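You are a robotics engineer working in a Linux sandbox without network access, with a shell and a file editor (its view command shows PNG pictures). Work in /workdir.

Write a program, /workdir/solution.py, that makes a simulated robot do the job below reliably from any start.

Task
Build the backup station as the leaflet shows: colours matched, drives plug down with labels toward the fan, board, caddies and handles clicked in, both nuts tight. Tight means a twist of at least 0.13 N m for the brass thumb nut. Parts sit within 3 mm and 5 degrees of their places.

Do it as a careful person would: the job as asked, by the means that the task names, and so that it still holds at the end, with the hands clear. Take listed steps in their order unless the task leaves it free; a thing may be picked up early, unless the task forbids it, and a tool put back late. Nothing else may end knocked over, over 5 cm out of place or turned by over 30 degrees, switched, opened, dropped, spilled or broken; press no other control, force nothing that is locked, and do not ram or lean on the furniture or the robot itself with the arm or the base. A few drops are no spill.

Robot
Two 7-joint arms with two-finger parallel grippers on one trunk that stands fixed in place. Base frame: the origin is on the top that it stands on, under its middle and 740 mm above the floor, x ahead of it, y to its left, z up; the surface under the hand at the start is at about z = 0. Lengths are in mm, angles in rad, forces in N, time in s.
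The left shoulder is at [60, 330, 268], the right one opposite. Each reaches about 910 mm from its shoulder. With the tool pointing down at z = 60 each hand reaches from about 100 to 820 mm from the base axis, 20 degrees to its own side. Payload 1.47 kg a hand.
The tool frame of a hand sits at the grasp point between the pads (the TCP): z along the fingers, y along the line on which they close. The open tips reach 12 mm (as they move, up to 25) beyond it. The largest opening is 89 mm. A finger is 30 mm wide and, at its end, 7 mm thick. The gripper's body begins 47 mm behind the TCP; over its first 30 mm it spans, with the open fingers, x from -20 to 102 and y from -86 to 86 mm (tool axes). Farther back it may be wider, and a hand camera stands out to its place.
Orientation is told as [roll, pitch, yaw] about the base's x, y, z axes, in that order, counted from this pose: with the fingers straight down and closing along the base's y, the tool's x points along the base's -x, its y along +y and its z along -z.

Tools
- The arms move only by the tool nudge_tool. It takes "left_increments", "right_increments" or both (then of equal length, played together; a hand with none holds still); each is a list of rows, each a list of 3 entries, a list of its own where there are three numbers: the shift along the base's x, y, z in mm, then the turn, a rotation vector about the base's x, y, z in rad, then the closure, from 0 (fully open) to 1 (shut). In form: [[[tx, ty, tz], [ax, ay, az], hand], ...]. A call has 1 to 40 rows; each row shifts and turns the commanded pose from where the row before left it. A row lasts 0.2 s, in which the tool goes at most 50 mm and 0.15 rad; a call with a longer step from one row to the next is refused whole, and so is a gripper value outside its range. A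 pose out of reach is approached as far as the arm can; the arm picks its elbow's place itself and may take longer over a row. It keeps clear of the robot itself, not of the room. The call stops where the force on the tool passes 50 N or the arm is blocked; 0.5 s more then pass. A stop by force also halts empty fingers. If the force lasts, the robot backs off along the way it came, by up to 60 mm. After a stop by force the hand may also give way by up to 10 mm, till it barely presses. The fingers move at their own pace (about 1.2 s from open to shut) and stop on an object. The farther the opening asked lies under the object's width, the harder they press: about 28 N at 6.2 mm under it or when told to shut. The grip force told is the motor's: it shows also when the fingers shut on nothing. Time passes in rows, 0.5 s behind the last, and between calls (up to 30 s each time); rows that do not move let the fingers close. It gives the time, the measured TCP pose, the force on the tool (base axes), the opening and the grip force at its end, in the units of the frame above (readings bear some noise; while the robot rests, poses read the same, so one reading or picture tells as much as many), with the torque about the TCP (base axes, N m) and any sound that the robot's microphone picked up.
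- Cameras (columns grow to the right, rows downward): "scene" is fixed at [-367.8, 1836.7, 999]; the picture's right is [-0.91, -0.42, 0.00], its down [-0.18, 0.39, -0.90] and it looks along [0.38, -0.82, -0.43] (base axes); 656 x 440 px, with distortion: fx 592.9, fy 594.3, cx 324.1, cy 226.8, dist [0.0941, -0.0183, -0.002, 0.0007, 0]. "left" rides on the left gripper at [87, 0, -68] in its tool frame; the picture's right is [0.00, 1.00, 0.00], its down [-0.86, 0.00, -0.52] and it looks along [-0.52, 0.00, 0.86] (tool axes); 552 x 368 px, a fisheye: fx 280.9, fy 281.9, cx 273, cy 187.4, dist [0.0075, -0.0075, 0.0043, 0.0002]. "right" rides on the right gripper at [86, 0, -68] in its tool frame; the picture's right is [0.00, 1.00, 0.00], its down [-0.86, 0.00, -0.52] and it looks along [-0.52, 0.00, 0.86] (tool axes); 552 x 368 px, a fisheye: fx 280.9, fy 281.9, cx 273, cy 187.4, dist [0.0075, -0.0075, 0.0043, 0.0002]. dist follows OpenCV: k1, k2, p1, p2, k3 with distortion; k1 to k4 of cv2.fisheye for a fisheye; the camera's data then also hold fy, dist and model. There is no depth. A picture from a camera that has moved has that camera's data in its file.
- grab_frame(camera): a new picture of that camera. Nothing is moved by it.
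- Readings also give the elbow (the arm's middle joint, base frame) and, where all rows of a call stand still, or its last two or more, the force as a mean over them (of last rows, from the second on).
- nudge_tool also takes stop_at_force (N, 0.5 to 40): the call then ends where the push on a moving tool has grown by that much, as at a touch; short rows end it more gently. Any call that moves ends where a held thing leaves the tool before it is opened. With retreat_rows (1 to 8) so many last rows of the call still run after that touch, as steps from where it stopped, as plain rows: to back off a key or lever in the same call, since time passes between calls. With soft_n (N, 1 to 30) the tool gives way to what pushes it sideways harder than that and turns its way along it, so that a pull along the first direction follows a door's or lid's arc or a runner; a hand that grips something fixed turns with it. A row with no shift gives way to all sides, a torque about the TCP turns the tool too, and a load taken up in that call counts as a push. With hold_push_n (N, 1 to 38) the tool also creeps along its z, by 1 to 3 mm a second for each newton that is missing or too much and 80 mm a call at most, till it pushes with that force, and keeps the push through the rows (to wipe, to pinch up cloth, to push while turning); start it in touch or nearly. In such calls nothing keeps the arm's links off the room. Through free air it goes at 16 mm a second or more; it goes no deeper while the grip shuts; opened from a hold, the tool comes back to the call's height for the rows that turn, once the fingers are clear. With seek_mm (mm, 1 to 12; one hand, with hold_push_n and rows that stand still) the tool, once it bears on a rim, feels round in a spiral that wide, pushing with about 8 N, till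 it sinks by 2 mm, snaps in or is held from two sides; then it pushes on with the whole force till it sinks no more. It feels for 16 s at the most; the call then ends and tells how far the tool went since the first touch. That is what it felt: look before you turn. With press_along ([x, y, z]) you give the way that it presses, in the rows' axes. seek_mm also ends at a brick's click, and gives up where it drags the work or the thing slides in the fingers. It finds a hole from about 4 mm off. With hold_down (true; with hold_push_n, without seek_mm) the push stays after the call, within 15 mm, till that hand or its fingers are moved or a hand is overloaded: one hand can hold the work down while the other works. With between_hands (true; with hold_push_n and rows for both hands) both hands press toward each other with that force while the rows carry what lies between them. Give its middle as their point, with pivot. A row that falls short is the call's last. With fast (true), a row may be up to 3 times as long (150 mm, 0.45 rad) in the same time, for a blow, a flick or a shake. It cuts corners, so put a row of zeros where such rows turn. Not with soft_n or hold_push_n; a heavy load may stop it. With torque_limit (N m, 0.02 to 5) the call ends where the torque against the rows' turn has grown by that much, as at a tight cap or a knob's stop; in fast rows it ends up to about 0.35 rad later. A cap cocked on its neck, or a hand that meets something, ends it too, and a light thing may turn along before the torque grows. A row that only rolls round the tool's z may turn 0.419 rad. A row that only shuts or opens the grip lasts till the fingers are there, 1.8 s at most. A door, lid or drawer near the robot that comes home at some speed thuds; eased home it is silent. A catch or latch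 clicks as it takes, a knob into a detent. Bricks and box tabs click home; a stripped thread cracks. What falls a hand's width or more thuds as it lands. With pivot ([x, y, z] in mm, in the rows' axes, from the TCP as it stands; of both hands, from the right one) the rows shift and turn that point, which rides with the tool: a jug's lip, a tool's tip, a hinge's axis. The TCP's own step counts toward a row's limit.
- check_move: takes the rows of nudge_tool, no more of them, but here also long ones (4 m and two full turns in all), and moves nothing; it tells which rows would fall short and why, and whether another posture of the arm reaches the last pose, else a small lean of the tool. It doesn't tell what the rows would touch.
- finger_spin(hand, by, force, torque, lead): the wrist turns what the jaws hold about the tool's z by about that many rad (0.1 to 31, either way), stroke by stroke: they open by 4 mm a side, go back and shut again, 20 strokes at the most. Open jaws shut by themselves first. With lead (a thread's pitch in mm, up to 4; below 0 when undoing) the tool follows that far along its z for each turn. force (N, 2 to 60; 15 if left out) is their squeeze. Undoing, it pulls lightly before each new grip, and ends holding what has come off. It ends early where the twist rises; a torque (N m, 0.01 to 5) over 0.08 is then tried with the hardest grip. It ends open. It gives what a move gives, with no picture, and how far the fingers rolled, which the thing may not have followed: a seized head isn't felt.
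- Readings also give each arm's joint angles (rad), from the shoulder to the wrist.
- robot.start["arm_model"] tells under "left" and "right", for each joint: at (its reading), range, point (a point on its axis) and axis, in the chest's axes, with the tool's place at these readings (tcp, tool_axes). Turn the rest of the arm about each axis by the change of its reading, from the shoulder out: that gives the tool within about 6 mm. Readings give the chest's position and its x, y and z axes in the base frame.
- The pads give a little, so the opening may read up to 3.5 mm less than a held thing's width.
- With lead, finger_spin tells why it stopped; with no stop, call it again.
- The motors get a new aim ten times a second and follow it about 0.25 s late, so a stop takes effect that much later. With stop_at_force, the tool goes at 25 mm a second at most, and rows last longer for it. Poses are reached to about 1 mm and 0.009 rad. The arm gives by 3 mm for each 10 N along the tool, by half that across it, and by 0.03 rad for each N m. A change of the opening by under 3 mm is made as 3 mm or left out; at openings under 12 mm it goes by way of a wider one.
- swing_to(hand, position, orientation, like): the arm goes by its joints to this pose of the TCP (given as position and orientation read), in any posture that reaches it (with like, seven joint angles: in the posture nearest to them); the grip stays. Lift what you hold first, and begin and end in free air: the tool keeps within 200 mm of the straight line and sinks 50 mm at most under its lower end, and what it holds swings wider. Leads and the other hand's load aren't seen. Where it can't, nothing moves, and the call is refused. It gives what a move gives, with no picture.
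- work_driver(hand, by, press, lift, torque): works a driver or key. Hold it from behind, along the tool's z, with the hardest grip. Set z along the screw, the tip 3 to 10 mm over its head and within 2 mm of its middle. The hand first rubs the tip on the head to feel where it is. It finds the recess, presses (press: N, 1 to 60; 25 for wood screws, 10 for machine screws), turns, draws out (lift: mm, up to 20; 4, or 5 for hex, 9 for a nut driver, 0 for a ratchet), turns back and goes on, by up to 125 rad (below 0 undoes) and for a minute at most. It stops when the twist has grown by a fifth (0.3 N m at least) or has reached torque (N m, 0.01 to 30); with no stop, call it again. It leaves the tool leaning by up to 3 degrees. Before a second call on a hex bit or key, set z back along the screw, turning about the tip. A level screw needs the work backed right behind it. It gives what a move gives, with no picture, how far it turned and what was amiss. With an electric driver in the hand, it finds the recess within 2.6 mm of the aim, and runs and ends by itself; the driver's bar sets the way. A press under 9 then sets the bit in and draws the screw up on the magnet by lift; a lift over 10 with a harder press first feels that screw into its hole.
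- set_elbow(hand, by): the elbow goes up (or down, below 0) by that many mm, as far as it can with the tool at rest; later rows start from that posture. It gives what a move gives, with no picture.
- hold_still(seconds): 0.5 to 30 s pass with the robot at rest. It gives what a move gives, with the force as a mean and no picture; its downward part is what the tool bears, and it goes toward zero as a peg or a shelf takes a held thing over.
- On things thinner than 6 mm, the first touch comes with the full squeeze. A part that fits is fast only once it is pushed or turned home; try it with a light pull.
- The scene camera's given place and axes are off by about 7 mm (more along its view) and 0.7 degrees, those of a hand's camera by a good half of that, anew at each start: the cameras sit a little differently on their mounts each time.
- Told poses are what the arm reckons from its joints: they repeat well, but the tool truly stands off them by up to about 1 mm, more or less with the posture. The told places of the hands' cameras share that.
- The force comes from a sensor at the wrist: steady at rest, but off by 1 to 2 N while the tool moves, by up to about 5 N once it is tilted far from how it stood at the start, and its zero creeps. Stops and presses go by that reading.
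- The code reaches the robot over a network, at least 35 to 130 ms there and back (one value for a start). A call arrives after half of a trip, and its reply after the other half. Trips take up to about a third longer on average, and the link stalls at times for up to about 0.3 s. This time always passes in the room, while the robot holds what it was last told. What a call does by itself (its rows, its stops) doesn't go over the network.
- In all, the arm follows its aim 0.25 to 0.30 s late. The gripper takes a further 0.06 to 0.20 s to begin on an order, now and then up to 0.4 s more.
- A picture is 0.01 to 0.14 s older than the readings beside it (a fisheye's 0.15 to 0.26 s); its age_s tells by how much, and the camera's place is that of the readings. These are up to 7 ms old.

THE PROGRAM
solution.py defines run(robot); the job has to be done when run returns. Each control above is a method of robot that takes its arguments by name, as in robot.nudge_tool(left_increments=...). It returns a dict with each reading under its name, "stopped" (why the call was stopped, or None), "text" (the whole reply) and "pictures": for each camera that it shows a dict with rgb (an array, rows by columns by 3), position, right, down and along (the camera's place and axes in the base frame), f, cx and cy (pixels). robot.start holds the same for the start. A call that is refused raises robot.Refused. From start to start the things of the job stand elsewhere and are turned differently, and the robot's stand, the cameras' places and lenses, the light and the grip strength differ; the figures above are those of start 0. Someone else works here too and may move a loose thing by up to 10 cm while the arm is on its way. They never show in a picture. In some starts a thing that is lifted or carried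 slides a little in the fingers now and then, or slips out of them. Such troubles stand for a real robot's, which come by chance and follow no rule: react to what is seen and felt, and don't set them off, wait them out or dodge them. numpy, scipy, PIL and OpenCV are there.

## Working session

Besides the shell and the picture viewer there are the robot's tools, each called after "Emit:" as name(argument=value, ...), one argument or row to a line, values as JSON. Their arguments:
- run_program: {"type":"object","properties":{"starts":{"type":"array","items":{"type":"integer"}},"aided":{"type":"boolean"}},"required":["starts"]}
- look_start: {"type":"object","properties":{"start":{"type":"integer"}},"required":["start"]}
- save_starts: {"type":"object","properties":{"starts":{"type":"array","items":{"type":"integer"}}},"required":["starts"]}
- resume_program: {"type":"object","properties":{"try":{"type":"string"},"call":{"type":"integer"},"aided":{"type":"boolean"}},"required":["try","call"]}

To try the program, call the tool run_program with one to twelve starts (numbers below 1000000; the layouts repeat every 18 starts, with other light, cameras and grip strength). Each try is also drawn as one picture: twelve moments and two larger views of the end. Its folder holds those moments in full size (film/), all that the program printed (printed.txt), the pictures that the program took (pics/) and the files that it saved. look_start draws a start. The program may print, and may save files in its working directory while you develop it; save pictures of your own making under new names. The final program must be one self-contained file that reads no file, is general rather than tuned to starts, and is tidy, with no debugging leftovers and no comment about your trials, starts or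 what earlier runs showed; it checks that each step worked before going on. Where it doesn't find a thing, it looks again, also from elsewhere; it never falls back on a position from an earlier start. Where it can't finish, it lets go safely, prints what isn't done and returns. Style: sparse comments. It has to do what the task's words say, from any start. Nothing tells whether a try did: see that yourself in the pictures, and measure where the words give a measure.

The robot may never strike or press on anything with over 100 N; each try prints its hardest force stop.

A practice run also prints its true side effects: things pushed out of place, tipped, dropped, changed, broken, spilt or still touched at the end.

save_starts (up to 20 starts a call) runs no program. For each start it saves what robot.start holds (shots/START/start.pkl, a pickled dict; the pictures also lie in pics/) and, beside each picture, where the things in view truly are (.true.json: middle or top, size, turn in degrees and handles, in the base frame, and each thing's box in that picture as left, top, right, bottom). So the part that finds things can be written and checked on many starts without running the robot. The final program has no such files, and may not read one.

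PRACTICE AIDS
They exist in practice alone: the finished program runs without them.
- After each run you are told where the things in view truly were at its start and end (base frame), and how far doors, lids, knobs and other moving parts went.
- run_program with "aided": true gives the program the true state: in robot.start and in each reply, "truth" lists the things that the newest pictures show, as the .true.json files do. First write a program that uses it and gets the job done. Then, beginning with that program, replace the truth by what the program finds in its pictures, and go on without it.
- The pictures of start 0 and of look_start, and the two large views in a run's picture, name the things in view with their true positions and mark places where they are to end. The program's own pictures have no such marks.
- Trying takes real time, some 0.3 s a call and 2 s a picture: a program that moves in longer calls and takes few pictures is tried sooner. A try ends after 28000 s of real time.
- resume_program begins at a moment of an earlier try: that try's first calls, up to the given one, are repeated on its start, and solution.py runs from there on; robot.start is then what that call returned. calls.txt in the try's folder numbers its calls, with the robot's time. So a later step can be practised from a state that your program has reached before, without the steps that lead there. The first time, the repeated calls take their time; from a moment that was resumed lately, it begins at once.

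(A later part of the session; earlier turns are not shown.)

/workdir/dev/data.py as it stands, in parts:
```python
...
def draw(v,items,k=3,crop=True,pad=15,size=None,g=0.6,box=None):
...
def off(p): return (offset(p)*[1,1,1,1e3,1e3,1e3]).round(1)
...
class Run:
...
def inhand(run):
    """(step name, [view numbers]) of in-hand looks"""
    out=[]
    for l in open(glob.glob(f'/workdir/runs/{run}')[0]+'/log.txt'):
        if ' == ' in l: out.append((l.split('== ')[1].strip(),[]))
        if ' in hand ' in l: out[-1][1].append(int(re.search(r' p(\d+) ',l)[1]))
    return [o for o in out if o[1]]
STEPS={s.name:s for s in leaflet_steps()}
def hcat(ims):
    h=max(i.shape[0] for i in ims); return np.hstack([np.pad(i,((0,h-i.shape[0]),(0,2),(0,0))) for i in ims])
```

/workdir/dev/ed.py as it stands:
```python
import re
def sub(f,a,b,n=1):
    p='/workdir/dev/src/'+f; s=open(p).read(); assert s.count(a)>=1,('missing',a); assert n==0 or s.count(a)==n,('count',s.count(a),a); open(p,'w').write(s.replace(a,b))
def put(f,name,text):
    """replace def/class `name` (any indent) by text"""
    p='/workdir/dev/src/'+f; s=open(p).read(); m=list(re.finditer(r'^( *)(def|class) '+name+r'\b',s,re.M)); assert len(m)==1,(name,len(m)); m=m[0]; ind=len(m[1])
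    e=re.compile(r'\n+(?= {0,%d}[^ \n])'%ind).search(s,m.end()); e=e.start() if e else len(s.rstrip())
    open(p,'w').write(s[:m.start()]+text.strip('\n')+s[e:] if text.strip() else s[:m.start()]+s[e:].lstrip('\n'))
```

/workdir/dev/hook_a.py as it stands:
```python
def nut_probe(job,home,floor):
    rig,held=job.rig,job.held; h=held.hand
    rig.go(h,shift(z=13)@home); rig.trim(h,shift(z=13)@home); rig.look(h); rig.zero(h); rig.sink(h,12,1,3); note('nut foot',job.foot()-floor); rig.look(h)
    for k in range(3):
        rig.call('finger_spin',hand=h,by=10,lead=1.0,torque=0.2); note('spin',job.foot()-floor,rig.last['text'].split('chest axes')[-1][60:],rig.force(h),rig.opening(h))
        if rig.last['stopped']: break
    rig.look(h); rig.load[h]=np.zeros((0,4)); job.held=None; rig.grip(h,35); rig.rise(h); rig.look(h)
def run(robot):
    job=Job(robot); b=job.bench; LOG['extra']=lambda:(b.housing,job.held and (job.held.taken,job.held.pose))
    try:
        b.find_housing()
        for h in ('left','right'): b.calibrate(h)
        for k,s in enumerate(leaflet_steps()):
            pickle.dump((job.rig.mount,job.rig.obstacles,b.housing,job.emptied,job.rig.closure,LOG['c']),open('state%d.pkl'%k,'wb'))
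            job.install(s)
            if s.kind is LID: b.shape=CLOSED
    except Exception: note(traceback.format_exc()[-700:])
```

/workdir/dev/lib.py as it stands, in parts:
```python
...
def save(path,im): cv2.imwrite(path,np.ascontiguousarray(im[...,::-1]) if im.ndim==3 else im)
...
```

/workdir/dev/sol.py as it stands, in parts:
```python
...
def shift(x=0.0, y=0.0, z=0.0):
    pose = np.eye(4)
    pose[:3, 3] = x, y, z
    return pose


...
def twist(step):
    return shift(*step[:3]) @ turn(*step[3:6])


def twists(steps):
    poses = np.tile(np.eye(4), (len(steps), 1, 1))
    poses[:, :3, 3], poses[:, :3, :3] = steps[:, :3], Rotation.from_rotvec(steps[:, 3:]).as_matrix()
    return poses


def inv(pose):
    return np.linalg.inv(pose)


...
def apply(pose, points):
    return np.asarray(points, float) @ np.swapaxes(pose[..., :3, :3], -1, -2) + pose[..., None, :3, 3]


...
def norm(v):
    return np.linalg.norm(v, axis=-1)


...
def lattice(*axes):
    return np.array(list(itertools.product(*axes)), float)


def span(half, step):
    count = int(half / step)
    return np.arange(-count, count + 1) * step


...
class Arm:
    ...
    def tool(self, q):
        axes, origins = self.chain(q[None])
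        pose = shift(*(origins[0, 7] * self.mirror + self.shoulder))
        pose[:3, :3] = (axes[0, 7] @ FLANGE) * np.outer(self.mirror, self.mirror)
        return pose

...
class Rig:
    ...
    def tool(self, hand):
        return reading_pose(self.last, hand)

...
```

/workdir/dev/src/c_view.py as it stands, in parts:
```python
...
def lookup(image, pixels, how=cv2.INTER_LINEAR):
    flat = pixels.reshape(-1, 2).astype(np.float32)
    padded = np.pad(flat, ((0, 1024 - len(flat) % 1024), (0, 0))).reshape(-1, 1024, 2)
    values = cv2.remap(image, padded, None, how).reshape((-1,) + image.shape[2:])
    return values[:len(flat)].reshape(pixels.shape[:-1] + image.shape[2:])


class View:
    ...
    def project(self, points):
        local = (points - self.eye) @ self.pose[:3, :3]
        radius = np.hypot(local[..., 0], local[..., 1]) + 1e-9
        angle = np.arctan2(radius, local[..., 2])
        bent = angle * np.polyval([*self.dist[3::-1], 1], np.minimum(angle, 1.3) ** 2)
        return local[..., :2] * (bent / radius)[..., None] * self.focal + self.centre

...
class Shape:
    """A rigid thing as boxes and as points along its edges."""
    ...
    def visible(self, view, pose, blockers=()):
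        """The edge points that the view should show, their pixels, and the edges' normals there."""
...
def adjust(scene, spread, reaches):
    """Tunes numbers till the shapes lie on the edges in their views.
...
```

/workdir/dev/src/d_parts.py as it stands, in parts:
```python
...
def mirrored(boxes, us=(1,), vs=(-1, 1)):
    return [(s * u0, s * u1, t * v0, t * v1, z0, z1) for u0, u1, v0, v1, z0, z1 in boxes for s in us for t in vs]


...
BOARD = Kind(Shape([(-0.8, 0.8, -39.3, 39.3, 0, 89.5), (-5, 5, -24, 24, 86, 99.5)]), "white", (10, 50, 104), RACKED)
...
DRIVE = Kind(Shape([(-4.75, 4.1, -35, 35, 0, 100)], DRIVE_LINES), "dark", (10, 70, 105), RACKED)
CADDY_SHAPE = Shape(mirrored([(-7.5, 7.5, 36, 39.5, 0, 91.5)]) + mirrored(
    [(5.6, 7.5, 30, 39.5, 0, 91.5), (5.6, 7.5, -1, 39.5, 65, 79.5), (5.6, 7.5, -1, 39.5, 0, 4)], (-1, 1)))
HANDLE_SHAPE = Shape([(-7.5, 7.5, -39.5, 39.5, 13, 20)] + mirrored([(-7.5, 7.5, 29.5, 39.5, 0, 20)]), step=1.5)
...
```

View /tmp/a.png

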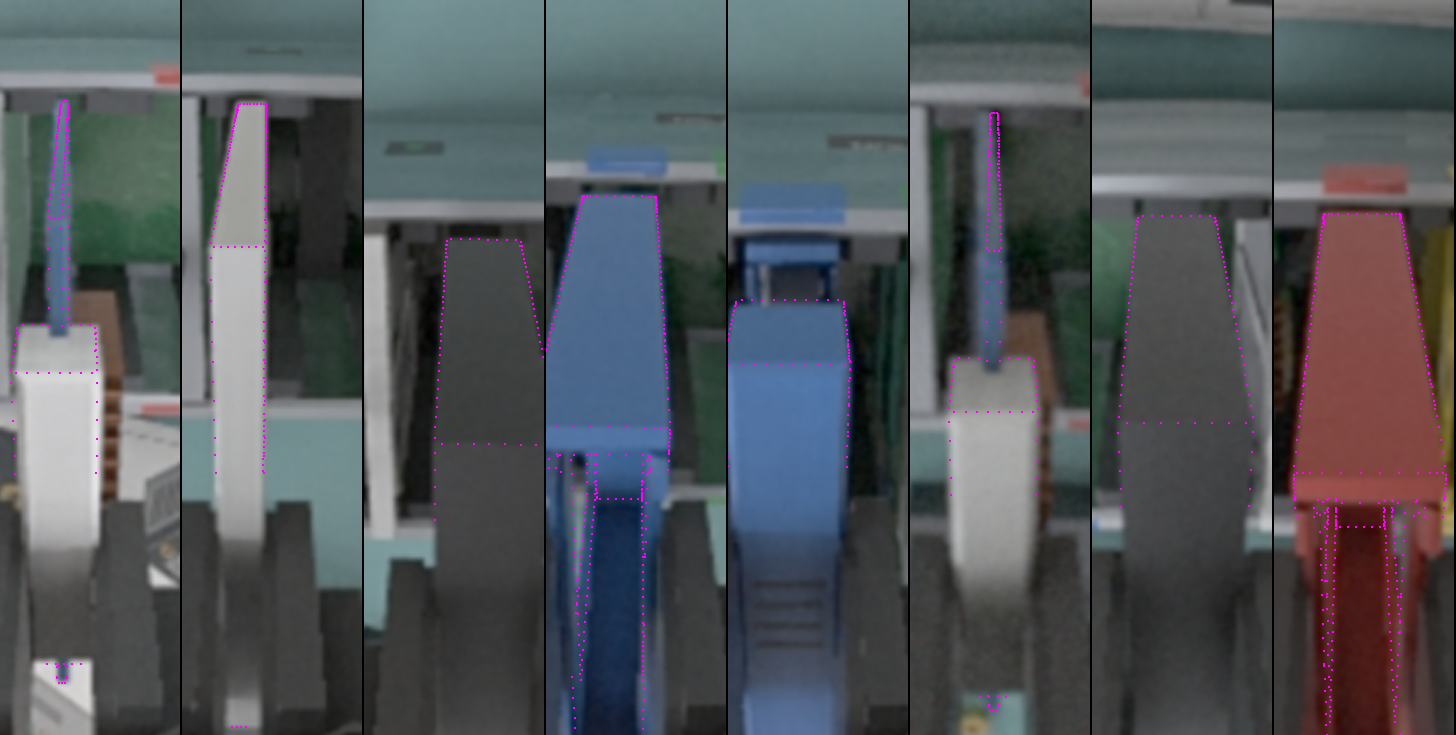

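```bash
cd /workdir/dev; cat > e.py <<'EOF'
from ed import *
put('c_view.py','outline','')
put('c_view.py','blobs','')
put('c_view.py','search','''
def contrast(view, pixels, others, floor=0.08):
    one, other = lookup(view.rgb, pixels), lookup(view.rgb, others)
    return np.tanh(norm(one - other) / (floor * (1 + 1.9 * norm(one + other))))


def search(views, shape, pose, steps, width, blockers=(), keep=1):
    """Of the given steps away from a pose, the poses whose edges lie on the most contrast."""
    trials, merit = pose @ twists(steps), np.zeros(len(steps))
    for view in views:
        points, _, normals = shape.visible(view, pose, blockers)
        thin = len(points) // 150 + 1
        pixels, normals = view.project(apply(trials, points[::thin])), width * normals[::thin]
        merit += (contrast(view, pixels + normals, pixels - normals) * lookup(view.free, pixels)).sum(1) * thin
    best = []
    for _ in range(keep):
        best.append(merit.argmax())
        merit[norm((steps - steps[best[-1]]) * (1, 1, 1, 30, 30, 30)) < 4] = -1
    return trials[best]
''')
open('src/e_find.py','a').write('''

PADS = shift(z=18)
SWAYS = lattice([0], span(0.6, 0.3), [0], span(0.04, 0.004), [0], span(0.008, 0.008))
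SLIDES = lattice(span(8, 0.5), [0], span(8, 0.5), [0], span(0.2, 0.005), [0])


def pose_in_hand(view, kind, pose):
    """Where a part sits between the pads, which may have let it slide from its last known pose, and how sure that is."""
    for steps in (SWAYS, SLIDES):
        points, _, normals = kind.shape.visible(view, view.tool @ pose)
        trials, level = PADS @ twists(steps) @ inv(PADS) @ pose, abs(normals[:, 1]) > 0.8
        away = norm(steps / (1, 1, 1, 0.02, 0.015, 0.02))
        merit = -PRIOR[0] * np.tanh(away / 2) - PRIOR[1] * away
        if steps is SWAYS:
            edges = [(~level, 40, 6)]
        else:
            corners = np.unique(apply(pose, points)[:, ::2].round(-1) if 0 else (points * (abs(pose[1, :3]) < 0.5)).round(), axis=0, return_inverse=True)[1].ravel()
            edges = [(level & (corners == corner), 3, 1) for corner in np.unique(corners[level])]
        for edge, count, weight in edges:
            some = np.flatnonzero(edge)[((np.arange(count) + 0.5) / count * edge.sum()).astype(int)]
            pixels = view.project(apply(view.tool @ trials, points[some]))
            merit += weight * contrast(view, pixels + 1.3 * normals[some], pixels - 1.3 * normals[some], PRIOR[2]).mean(1)
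        if steps is SLIDES and abs(pose[1, 0]) > 0.5:
            side = kind.high[1] * np.sign(pose[0, 1])
            foot, middle = view.project(apply(view.tool @ trials, [(0, side, 0), (0, side, 0.4 * kind.high[2])])).swapaxes(0, 1)
            merit -= PRIOR[3] * contrast(view, foot + (0, 2), middle, PRIOR[2])
        pose = trials[merit.argmax()]
    thin = abs(pose[1, :3]) @ kind.high < 15
    numbers, share = adjust(lambda numbers: [(view, kind.shape, view.tool @ PADS @ twist(numbers) @ np.diag(
        [1, 1 + numbers[6], 1, 1]) @ inv(PADS) @ pose, ())], (0.6, 0.3, 0.5, 0.006, 0.008, 0.004, 0.1 if thin else 0.003),
        (2.5, 2, 1.5, 1.5))
    return PADS @ twist(numbers) @ inv(PADS) @ pose, share
PRIOR=[0.4,0.02,0.05,1.0]
''')
EOF
./py e.py; ./mk hook_log.py hook_a.py; cat > t.py <<'EOF'
from data import *
import sys
np.set_printoptions(suppress=True,linewidth=200)
for run in ('011_start1','012_start19','012_start20','012_start27'):
    R=Run(run)
    for n,ks in inhand(run):
        o=[]
        for k in ks:
            v=R[k]; H,(tk,hp)=v.extra; t=time.time()
            p,s=pose_in_hand(v,STEPS[n].kind,tk); d=off(inv(PADS)@p@inv(tk)@PADS); o.append('%.2f %4.1f %4.1f %4.1f|%4.0f%4.0f%4.0f'%(s,*d))
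        print(run[-7:],n[:8].ljust(8),'  '.join(o),'%.1fs'%(time.time()-t))
EOF
./py t.py
```

```text
_start1 board    0.57  0.0 -0.0  3.0|   3 -34  -3  0.68  0.3 -0.2  2.6|   2 -37  -3 0.3s
_start1 dust fil 0.85 -0.0 -0.4  0.7|  -7   2   9  0.82 -0.0  0.1  0.5|  -4   2  -0 0.2s
_start1 fan      0.68 -0.2 -0.1  0.2|   6   0   1  0.58  1.8 -0.2 -2.6|   5  35  -1 0.2s
_start1 blue cad 0.76 -0.6 -0.0  0.8|   6  -7  -1 0.3s
start19 board    0.39  1.2 -0.0 -0.4|  -2 101   1  0.47  0.5 -0.1  0.1|  -1  16   0 0.3s
start19 dust fil 0.95  0.1 -0.1  0.3|  -6   1  -1  0.96 -0.0 -0.1  0.7|  -5   2  -1 0.2s
start19 fan      0.70 -0.2  0.0  0.7|  13  -2   0  0.68  2.3 -0.1 -2.2|  20  32   1 0.2s
start19 blue cad 0.72 -0.6 -0.3  0.8|   8  -7   7  0.67 -1.7  0.3  3.0|   8   2  -9 0.3s
start19 green ca 0.76 -0.0 -0.1  0.8|   2  -7   2  0.79 -0.5 -0.1  0.8|   2  -1   3 0.3s
start19 yellow c 0.74 -3.6  0.3  6.9|   1  29 -10  0.75 -3.5 -0.3  6.6|   0  28   5 0.3s
start19 red cadd 0.76 -0.6 -0.1  0.5|   1  -9   1  0.77 -0.6 -0.1  0.5|   1  -8   0 0.3s
start20 board    0.62 -0.1 -0.0  4.5|  11 -62   1  0.62 -0.1  0.0  4.4|  12 -62   2 0.3s
start27 board    0.63 -0.1  0.3  0.1|  14   2  -7  0.63 -0.1  0.3  0.1|  12   2  -6 0.3s
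start27 dust fil 1.00 -0.0 -0.1  0.0|   1  -0   5  1.00 -0.1 -0.0  0.1|   1  -0   3 0.2s
start27 fan      0.80 -0.4 -0.1  0.6| -15  -0  -1  0.80 -0.2 -0.1  0.3| -14  -3  -1 0.2s
start27 blue cad 0.78 -4.4  0.2  3.0|  -9  48  -3  0.74 -4.4  0.1  3.0| -10  47  -4 0.3s
start27 green ca 0.82 -2.3 -0.3  3.4|   4   6   8  0.82 -2.3 -0.3  3.5|   4   6   7 0.3s
start27 yellow c 0.73 -0.3 -0.0  0.6|   1 -10   4  0.77 -1.0 -0.1  0.6|   0   0   4 0.3s
start27 red cadd 0.72 -5.7 -0.3  3.5|  -1  45   8  0.72  0.4 -0.2  0.5|   5  28  -4 0.3s
start27 drive in 0.77 -0.7 -0.1  0.4|   2   4  -0  0.78 -0.6 -0.1  0.4|   3   9  -1 0.1s
start27 drive in 0.81 -0.7 -0.2  0.7|   1   9   2  0.77 -0.3 -0.2  0.4|   2   8   2 0.1s
start27 drive in 0.73 -0.6 -0.1  0.6|   2  -6   0  0.76 -0.8  0.0  0.8|   6  12   8 0.1s
start27 drive in 0.84 -0.2 -0.1  0.3|  -5   2   2  0.76 -0.1 -0.1  1.3|  -4  -5   1 0.1s
start27 blue han 0.91 -1.7  0.0  1.6|   4 -35   0  0.89 -2.0 -0.0  2.1|   4 -40   1 0.2s
```

```bash
cd /workdir/dev; cp t.py ih.py; cat > t.py <<'EOF'
from data import *
ims=[]
for run,names in (('012_start27',['fan','blue caddy','red caddy','blue handle']),('012_start19',['board','fan','yellow caddy'])):
    R=Run(run)
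    for n,ks in inhand(run):
        if n in names:
            v=R[ks[0]]; H,(tk,hp)=v.extra
            ims.append(draw(v,[(STEPS[n].kind.shape,v.tool@tk)],k=3,box=(240,70,310,325)))
save('/tmp/a.png',hcat(ims))
EOF
./py t.py
```

```text
(no output)
```

View /tmp/a.png

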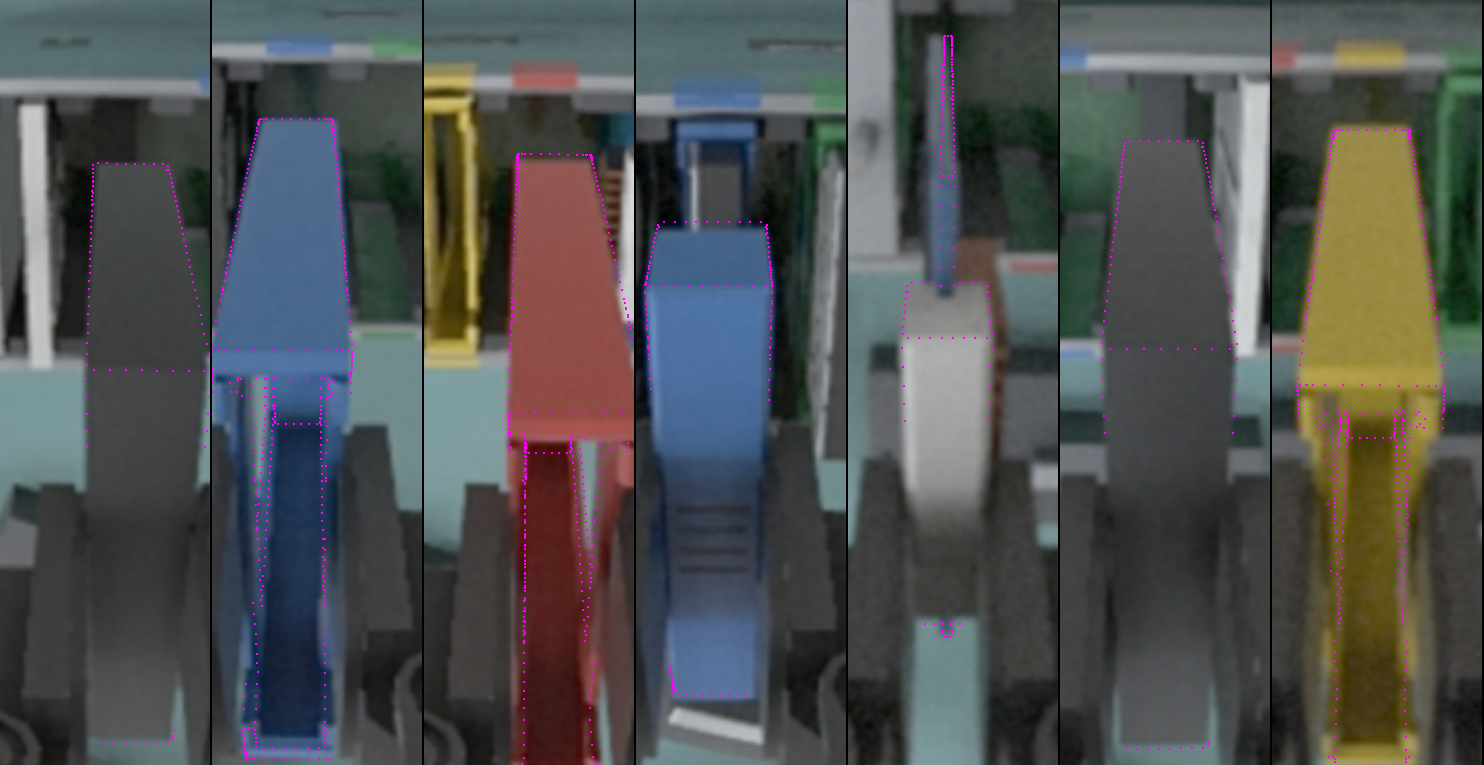

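```bash
cd /workdir/dev; cat > e.py <<'EOF'
from ed import *
sub('d_parts.py','''Shape(mirrored([(-7.5, 7.5, 36, 39.5, 0, 91.5)]) + mirrored(
    [(5.6, 7.5, 30, 39.5, 0, 91.5), (5.6, 7.5, -1, 39.5, 65, 79.5), (5.6, 7.5, -1, 39.5, 0, 4)], (-1, 1)))''','''Shape(mirrored([(-7.5, 7.5, 36, 39.5, 0, 91.5), (-7.5, 7.5, -1, 39.5, 0, 4)])
                    + mirrored([(5.6, 7.5, 30, 39.5, 0, 91.5), (5.6, 7.5, -1, 39.5, 65, 79.5)], (-1, 1)))''')
put('c_view.py','contrast','''
def contrast(view, pixels, others):
    one, other = lookup(view.rgb, pixels), lookup(view.rgb, others)
    return norm(one - other) / (0.08 + 0.15 * norm(one + other))
''')
sub('c_view.py','merit += (contrast(view, pixels + normals, pixels - normals) *','merit += (np.tanh(contrast(view, pixels + normals, pixels - normals)) *')
sub('e_find.py','SWAYS = lattice([0], span(0.6, 0.3), [0], span(0.04, 0.004), [0], span(0.008, 0.008))','SWAYS = lattice([0], [0], [0], span(0.06, 0.002), [0], [0])')
sub('e_find.py','SLIDES = lattice(span(8, 0.5), [0], span(8, 0.5), [0], span(0.2, 0.005), [0])','SLIDES = lattice(span(6, 0.4), [0], span(7, 0.4) + 4, [0], span(0.24, 0.004), [0])')
put('e_find.py','pose_in_hand','''
def pose_in_hand(view, kind, pose):
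    """Where a part sits between the pads, which may have let it slide from its last known pose, and how sure that is."""
    def seen(points):
        return view.project(apply(view.tool @ trials, points))

    def strength(pixels, others):
        return np.log1p(PRIOR[2] * contrast(view, pixels, others)).mean(1)

    forward, across = pose[:2, :3].round()
    for steps in (SWAYS, SLIDES):
        points, _, normals = kind.shape.visible(view, view.tool @ pose)
        trials, level = PADS @ twists(steps) @ inv(PADS) @ pose, abs(normals[:, 1]) > 0.8
        away = norm(steps / (0.7, 1, 1.5, 0.02, 0.02, 1))
        merit = -PRIOR[0] * np.tanh(away / 2) - PRIOR[1] * away
        if steps is SWAYS:
            sides = ~level & (points @ forward > (points @ forward).max() - 0.6)
            merit += 6 * strength(seen(points[sides]) + 1.3 * normals[sides], seen(points[sides]) - 1.3 * normals[sides])
        else:
            for corner in np.unique((points * (1 - abs(across)))[level & (abs(points @ across) < 3)].round(2), axis=0):
                pixels = seen([corner]) + lattice(span(min(abs(across) @ kind.high, 8), 1)[::2] * (abs(corner[1]) < 30 or kind is not BOARD), [0])
                merit += strength(pixels + (0, 1.2), pixels - (0, 1.2))
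            if across[0]:
                foot = forward * kind.high
                merit -= PRIOR[3] * strength(seen([foot]) + (0, 2.5), seen([foot + (0, 0, 0.3 * kind.high[2])]))
        pose = trials[merit.argmax()]
    thin = abs(across) @ kind.high < 15
    numbers, share = adjust(lambda numbers: [(view, kind.shape, view.tool @ PADS @ twist(numbers) @ np.diag(
        [1, 1 + numbers[6], 1, 1]) @ inv(PADS) @ pose, ())], (0.4, 0.3, 0.4, 0.006, 0.005, 0.004, 0.1 if thin else 0.003),
        (2, 1.5, 1.5))
    return PADS @ twist(numbers) @ inv(PADS) @ pose, share
''')
sub('e_find.py','PRIOR=[0.4,0.02,0.05,1.0]','PRIOR=[0.6,0.1,4,1.0]')
EOF
./py e.py; ./mk hook_log.py hook_a.py; ./py ih.py
```

```text
_start1 board    0.66  0.3  0.0  2.5|   4 -34  -3  0.65  0.6 -0.2  1.9|   3 -38  -2 0.5s
_start1 dust fil 0.78 -0.1 -0.2  0.5|  -6   3   4  0.82 -0.0  0.0  0.5|  -5   3   1 0.2s
_start1 fan      0.68 -0.1 -0.1  0.1|   7  -0   1  0.59  1.6 -0.2 -2.8|   7  48  -0 0.3s
_start1 blue cad 0.76 -0.6 -0.1  0.7|   7  -7   0 0.5s
start19 board    0.35  0.9 -0.0 -0.1|  -1  93   0  0.49 -0.1  0.0  0.7|  -9  21  -1 0.5s
start19 dust fil 0.96 -0.0 -0.1  0.6|  -6   2  -1  0.96 -0.0 -0.1  0.5|  -6   2  -1 0.2s
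start19 fan      0.70 -0.1  0.0  0.6|  14  -1   0  0.67  1.7  0.0 -1.8|  20  33  -1 0.3s
start19 blue cad 0.73 -0.3 -0.2  0.5|   8  -8   5  0.70 -0.3 -0.1  0.4|   8  -7   2 0.5s
start19 green ca 0.79  0.0 -0.1  0.8|   2  -8   2  0.80 -0.4 -0.1  0.7|   2  -2   2 0.5s
start19 yellow c 0.76 -2.2 -0.3  4.3|  -0  21   2  0.75 -2.1 -0.3  4.0|   0  20   4 0.5s
start19 red cadd 0.78 -0.6 -0.0  0.4|   1  -8  -0  0.80 -0.6 -0.1  0.4|   1  -8   0 0.5s
start20 board    0.61 -0.1 -0.0  4.4|  10 -61   1  0.60 -0.2 -0.0  4.5|   8 -62   3 0.5s
start27 board    0.61 -0.4  0.1  0.7|  14   4   1  0.60 -0.1  0.2  0.0|  13   1   0 0.5s
start27 dust fil 1.00 -0.0 -0.1  0.0|   1   0   5  1.00 -0.1 -0.0  0.1|   1  -0   3 0.2s
start27 fan      0.80 -0.2 -0.1  0.6| -14  -2  -1  0.80 -0.2 -0.1  0.2| -14  -2  -1 0.3s
start27 blue cad 0.82 -0.4 -0.1  0.2| -11  -1   3  0.82 -0.3 -0.0 -0.1| -11  -1   2 0.5s
start27 green ca 0.84 -2.3 -0.2  3.5|   4   6   5  0.84 -2.4 -0.2  3.7|   4   6   5 0.5s
start27 yellow c 0.82 -0.8  0.1  0.3|   1  -0   1  0.81 -0.2  0.0  0.4|   1 -10   3 0.5s
start27 red cadd 0.76 -2.8 -0.1  3.3|   1   1   2  0.78 -2.8 -0.0  3.3|   1   2   1 0.5s
start27 drive in 0.77 -0.5 -0.1  0.3|   2   2   0  0.57  1.6 -0.0  0.1|   4 111  -0 0.3s
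start27 drive in 0.79 -0.2 -0.2  0.3|   2   4   2  0.53  2.1  0.1 -0.1|   2 106   0 0.4s
start27 drive in 0.48 -0.4 -0.3  0.6|   9  20   1  0.56  0.5  0.0  0.5|   3 116   0 0.3s
start27 drive in 0.82 -0.3 -0.1  0.5|  -5   3   2  0.86 -0.3 -0.1  0.5|  -5   2   2 0.3s
start27 blue han 0.84 -0.8  0.0  0.3|   4 -19   2  0.86 -0.7 -0.0  0.2|   4 -16   3 0.3s
```

```bash
cd /workdir/dev; cat > t.py <<'EOF'
from data import *
ims=[]
for run,names in (('012_start27',['green caddy','red caddy']),('012_start19',['yellow caddy'])):
    R=Run(run)
    for n,ks in inhand(run):
        if n in names:
            v=R[ks[0]]; H,(tk,hp)=v.extra; p,s=pose_in_hand(v,STEPS[n].kind,tk)
            for q in (tk,p): ims.append(draw(v,[(STEPS[n].kind.shape,v.tool@q)],k=3,box=(240,100,320,350)))
save('/tmp/a.png',hcat(ims))
EOF
./py t.py; grep -A12 -E '== (green|red) caddy' ../runs/012_start27/log.txt | grep -E 'close|taken|in hand|fed|down|stuck' | cut -c1-100
```

```text
 296 c202 p34   close left 0.77 [1.02 0.00] <374.2 -196.7 6.0|1 -2 1879>
 304 c208 p34   taken 14.8 <-1.0 0.0 -0.8|0 1 0>
 311 c213 p35   in hand 0.77 <-0.6 -0.3 0.6|3 -4 5> -0.00
 314 c216 p36   in hand 0.79 <-0.7 -0.3 0.7|3 -4 5> -0.01
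 320 c221 p36   fed <-0.1 0.8 80.7|0 6 1>
 324 c222 p36   down <-0.5 0.5 3.7|0 6 1> [-0.60 0.30 0.10]
 415 c282 p42   close left 0.70 [0.76 0.01] <388.3 -239.3 6.0|0 -2 1881>
 422 c288 p42   taken 14.8 <1.0 0.0 0.2|0 -1 0>
 429 c293 p43   in hand 0.73 <-1.1 -0.1 0.6|-0 -9 -1> -0.01
 433 c296 p44   in hand 0.77 <-1.0 -0.1 0.6|-0 -10 -1> -0.01
 441 c303 p44   stuck [0.00 0.00] 95.9 84.9 [0.50 -2.80 0.80] [-0.21 -0.19 0.09]
 442 c304 p44   fed <1.1 1.5 75.9|-1 -2 -3>
 445 c305 p44   down <0.4 0.7 5.1|-1 2 -3> [4.10 -0.40 0.90]
```

View /tmp/a.png

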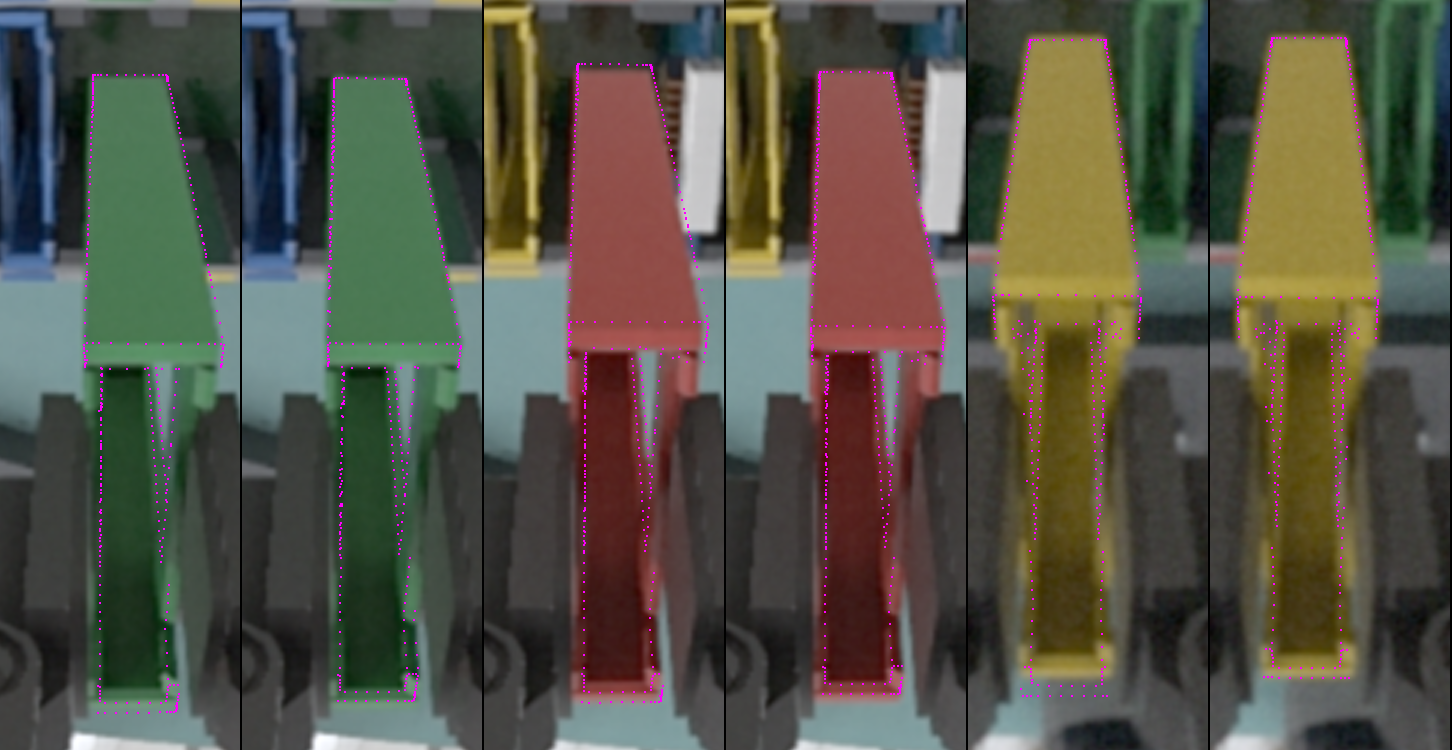

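```bash
cd /workdir/dev; cat > e.py <<'EOF'
from ed import *
sub('e_find.py','SLIDES = lattice(span(6, 0.4), [0], span(7, 0.4) + 4, [0], span(0.24, 0.004), [0])','SLIDES = lattice(span(1.2, 0.4), [0], np.arange(-1, 14, 0.5), [0], span(0.24, 0.004), [0])')
put('e_find.py','pose_in_hand','''
def pose_in_hand(view, kind, pose):
    """Where a part sits between the pads, which may have let it slide since it was taken, and how sure that is."""
    def strength(poses, level):
        points, _, normals = kind.shape.visible(view, view.tool @ pose)
        some = np.flatnonzero((abs(normals[:, 1]) > 0.8) == level)
        some = some[::len(some) // 60 + 1]
        pixels, normals = view.project(apply(view.tool @ poses, points[some])), 1.2 * normals[some]
        return np.log1p(PRIOR[2] * np.tanh(contrast(view, pixels + normals, pixels - normals) / PRIOR[3])).mean(-1)

    def refined(start):
        numbers, share = adjust(lambda numbers: [(view, kind.shape, view.tool @ PADS @ twist(numbers) @ np.diag(
            [1, 1 + numbers[6], 1, 1]) @ inv(PADS) @ start, ())], spread, (2.5, 2, 1.5, 1.5))
        return PADS @ twist(numbers) @ inv(PADS) @ start, share

    spread = (0.5, 0.3, 0.4, 0.006, 0.005, 0.004, 0.1 if abs(pose[1, :3]) @ kind.high < 15 else 0.003)
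    for steps in (SWAYS, SLIDES):
        trials, away = PADS @ twists(steps) @ inv(PADS) @ pose, norm(steps / (2, 1, 2, 0.02, 0.02, 1))
        pose = trials[np.argmax(strength(trials, steps is SLIDES) * (1 - PRIOR[0] * np.tanh(away) - PRIOR[1] * away))]
    return refined(pose)
''')
sub('e_find.py','PRIOR=[0.6,0.1,4,1.0]','PRIOR=[0.1,0.02,8,2]')
EOF
./py e.py; ./mk hook_log.py hook_a.py; ./py ih.py
```

```text
_start1 board    0.57  0.0 -0.0  3.0|   3 -35  -3  0.66  0.6 -0.2  2.0|   2 -36  -2 0.1s
_start1 dust fil 0.77 -0.1 -0.1  0.6|  -6   3   4  0.81  0.2  0.1 -0.0|  -5   1   1 0.0s
_start1 fan      0.68 -0.2 -0.1  0.2|   6   0   0  0.62  0.4 -0.2 -1.3|   6  29   0 0.1s
_start1 blue cad 0.76 -0.7 -0.1  0.8|   7  -7   0 0.1s
start19 board    0.46 -0.6 -0.1  1.0|   1  -2  -0  0.45 -0.1 -0.1  0.6|  -1   4   0 0.1s
start19 dust fil 0.93  0.2 -0.1  0.1|  -6   2  -1  0.93  0.2 -0.1  0.0|  -5   0  -1 0.0s
start19 fan      0.69 -0.2  0.0  0.7|  13  -1   0  0.64  0.7 -0.0 -1.3|  18  39   1 0.1s
start19 blue cad 0.73 -0.4 -0.3  0.6|   7  -6   5  0.70 -0.5 -0.1  0.4|   8  -4   2 0.1s
start19 green ca 0.81 -0.4 -0.1  0.8|   2  -1   2  0.81 -0.5 -0.1  0.8|   2  -1   3 0.1s
start19 yellow c 0.74 -0.5 -0.2  3.9|   0  -4   3  0.63  0.5 -0.2  1.9|  -0  48   2 0.1s
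start19 red cadd 0.78 -0.6 -0.0  0.5|   1  -8  -0  0.68  0.9 -0.1 -0.7|   2   8   0 0.1s
start20 board    0.62 -0.1 -0.0  4.5|  11 -61   1  0.57  0.1 -0.0  4.0|   8 -61   2 0.1s
start27 board    0.59 -0.1  0.1  0.1|  14   2   1  0.60 -0.1  0.1  0.0|  12   1   0 0.1s
start27 dust fil 1.00 -0.0 -0.1  0.0|   1  -0   5  1.00 -0.1 -0.0  0.1|   1  -0   3 0.0s
start27 fan      0.80 -0.5 -0.1  0.9| -14  -1  -0  0.80 -0.2 -0.1  0.2| -14  -2  -0 0.1s
start27 blue cad 0.83 -0.4 -0.1  0.3| -11  -0   3  0.82 -0.3 -0.0 -0.1| -10  -1   2 0.1s
start27 green ca 0.79 -0.9 -0.3  1.0|   3  -3   5  0.74  0.5 -0.2  1.1|   9  30  -3 0.1s
start27 yellow c 0.82 -0.9  0.1  0.4|   1   0   1  0.84 -0.9  0.0  0.4|   1   0   2 0.1s
start27 red cadd 0.75 -1.2 -0.1  0.6|  -0  -9  -0  0.78 -1.2 -0.1  0.6|   0  -9  -0 0.1s
start27 drive in 0.76 -0.6 -0.1  0.3|   2   3  -0  0.79 -0.6 -0.1  0.4|   4   8  -1 0.1s
start27 drive in 0.79 -0.3 -0.2  0.3|   2   4   2  0.76 -0.3 -0.2  0.4|   2   8   2 0.1s
start27 drive in 0.75 -1.1 -0.1 -0.1|   1   2   1  0.56  0.8  0.0  0.3|   3 114  -0 0.1s
start27 drive in 0.82 -0.2 -0.1  0.4|  -5   2   2  0.76 -0.2 -0.0  1.3|  -4  -3   1 0.1s
start27 blue han 0.84 -0.3  0.0 -0.3|   4 -11   3  0.87 -0.5 -0.0 -0.0|   4 -14   3 0.1s
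```

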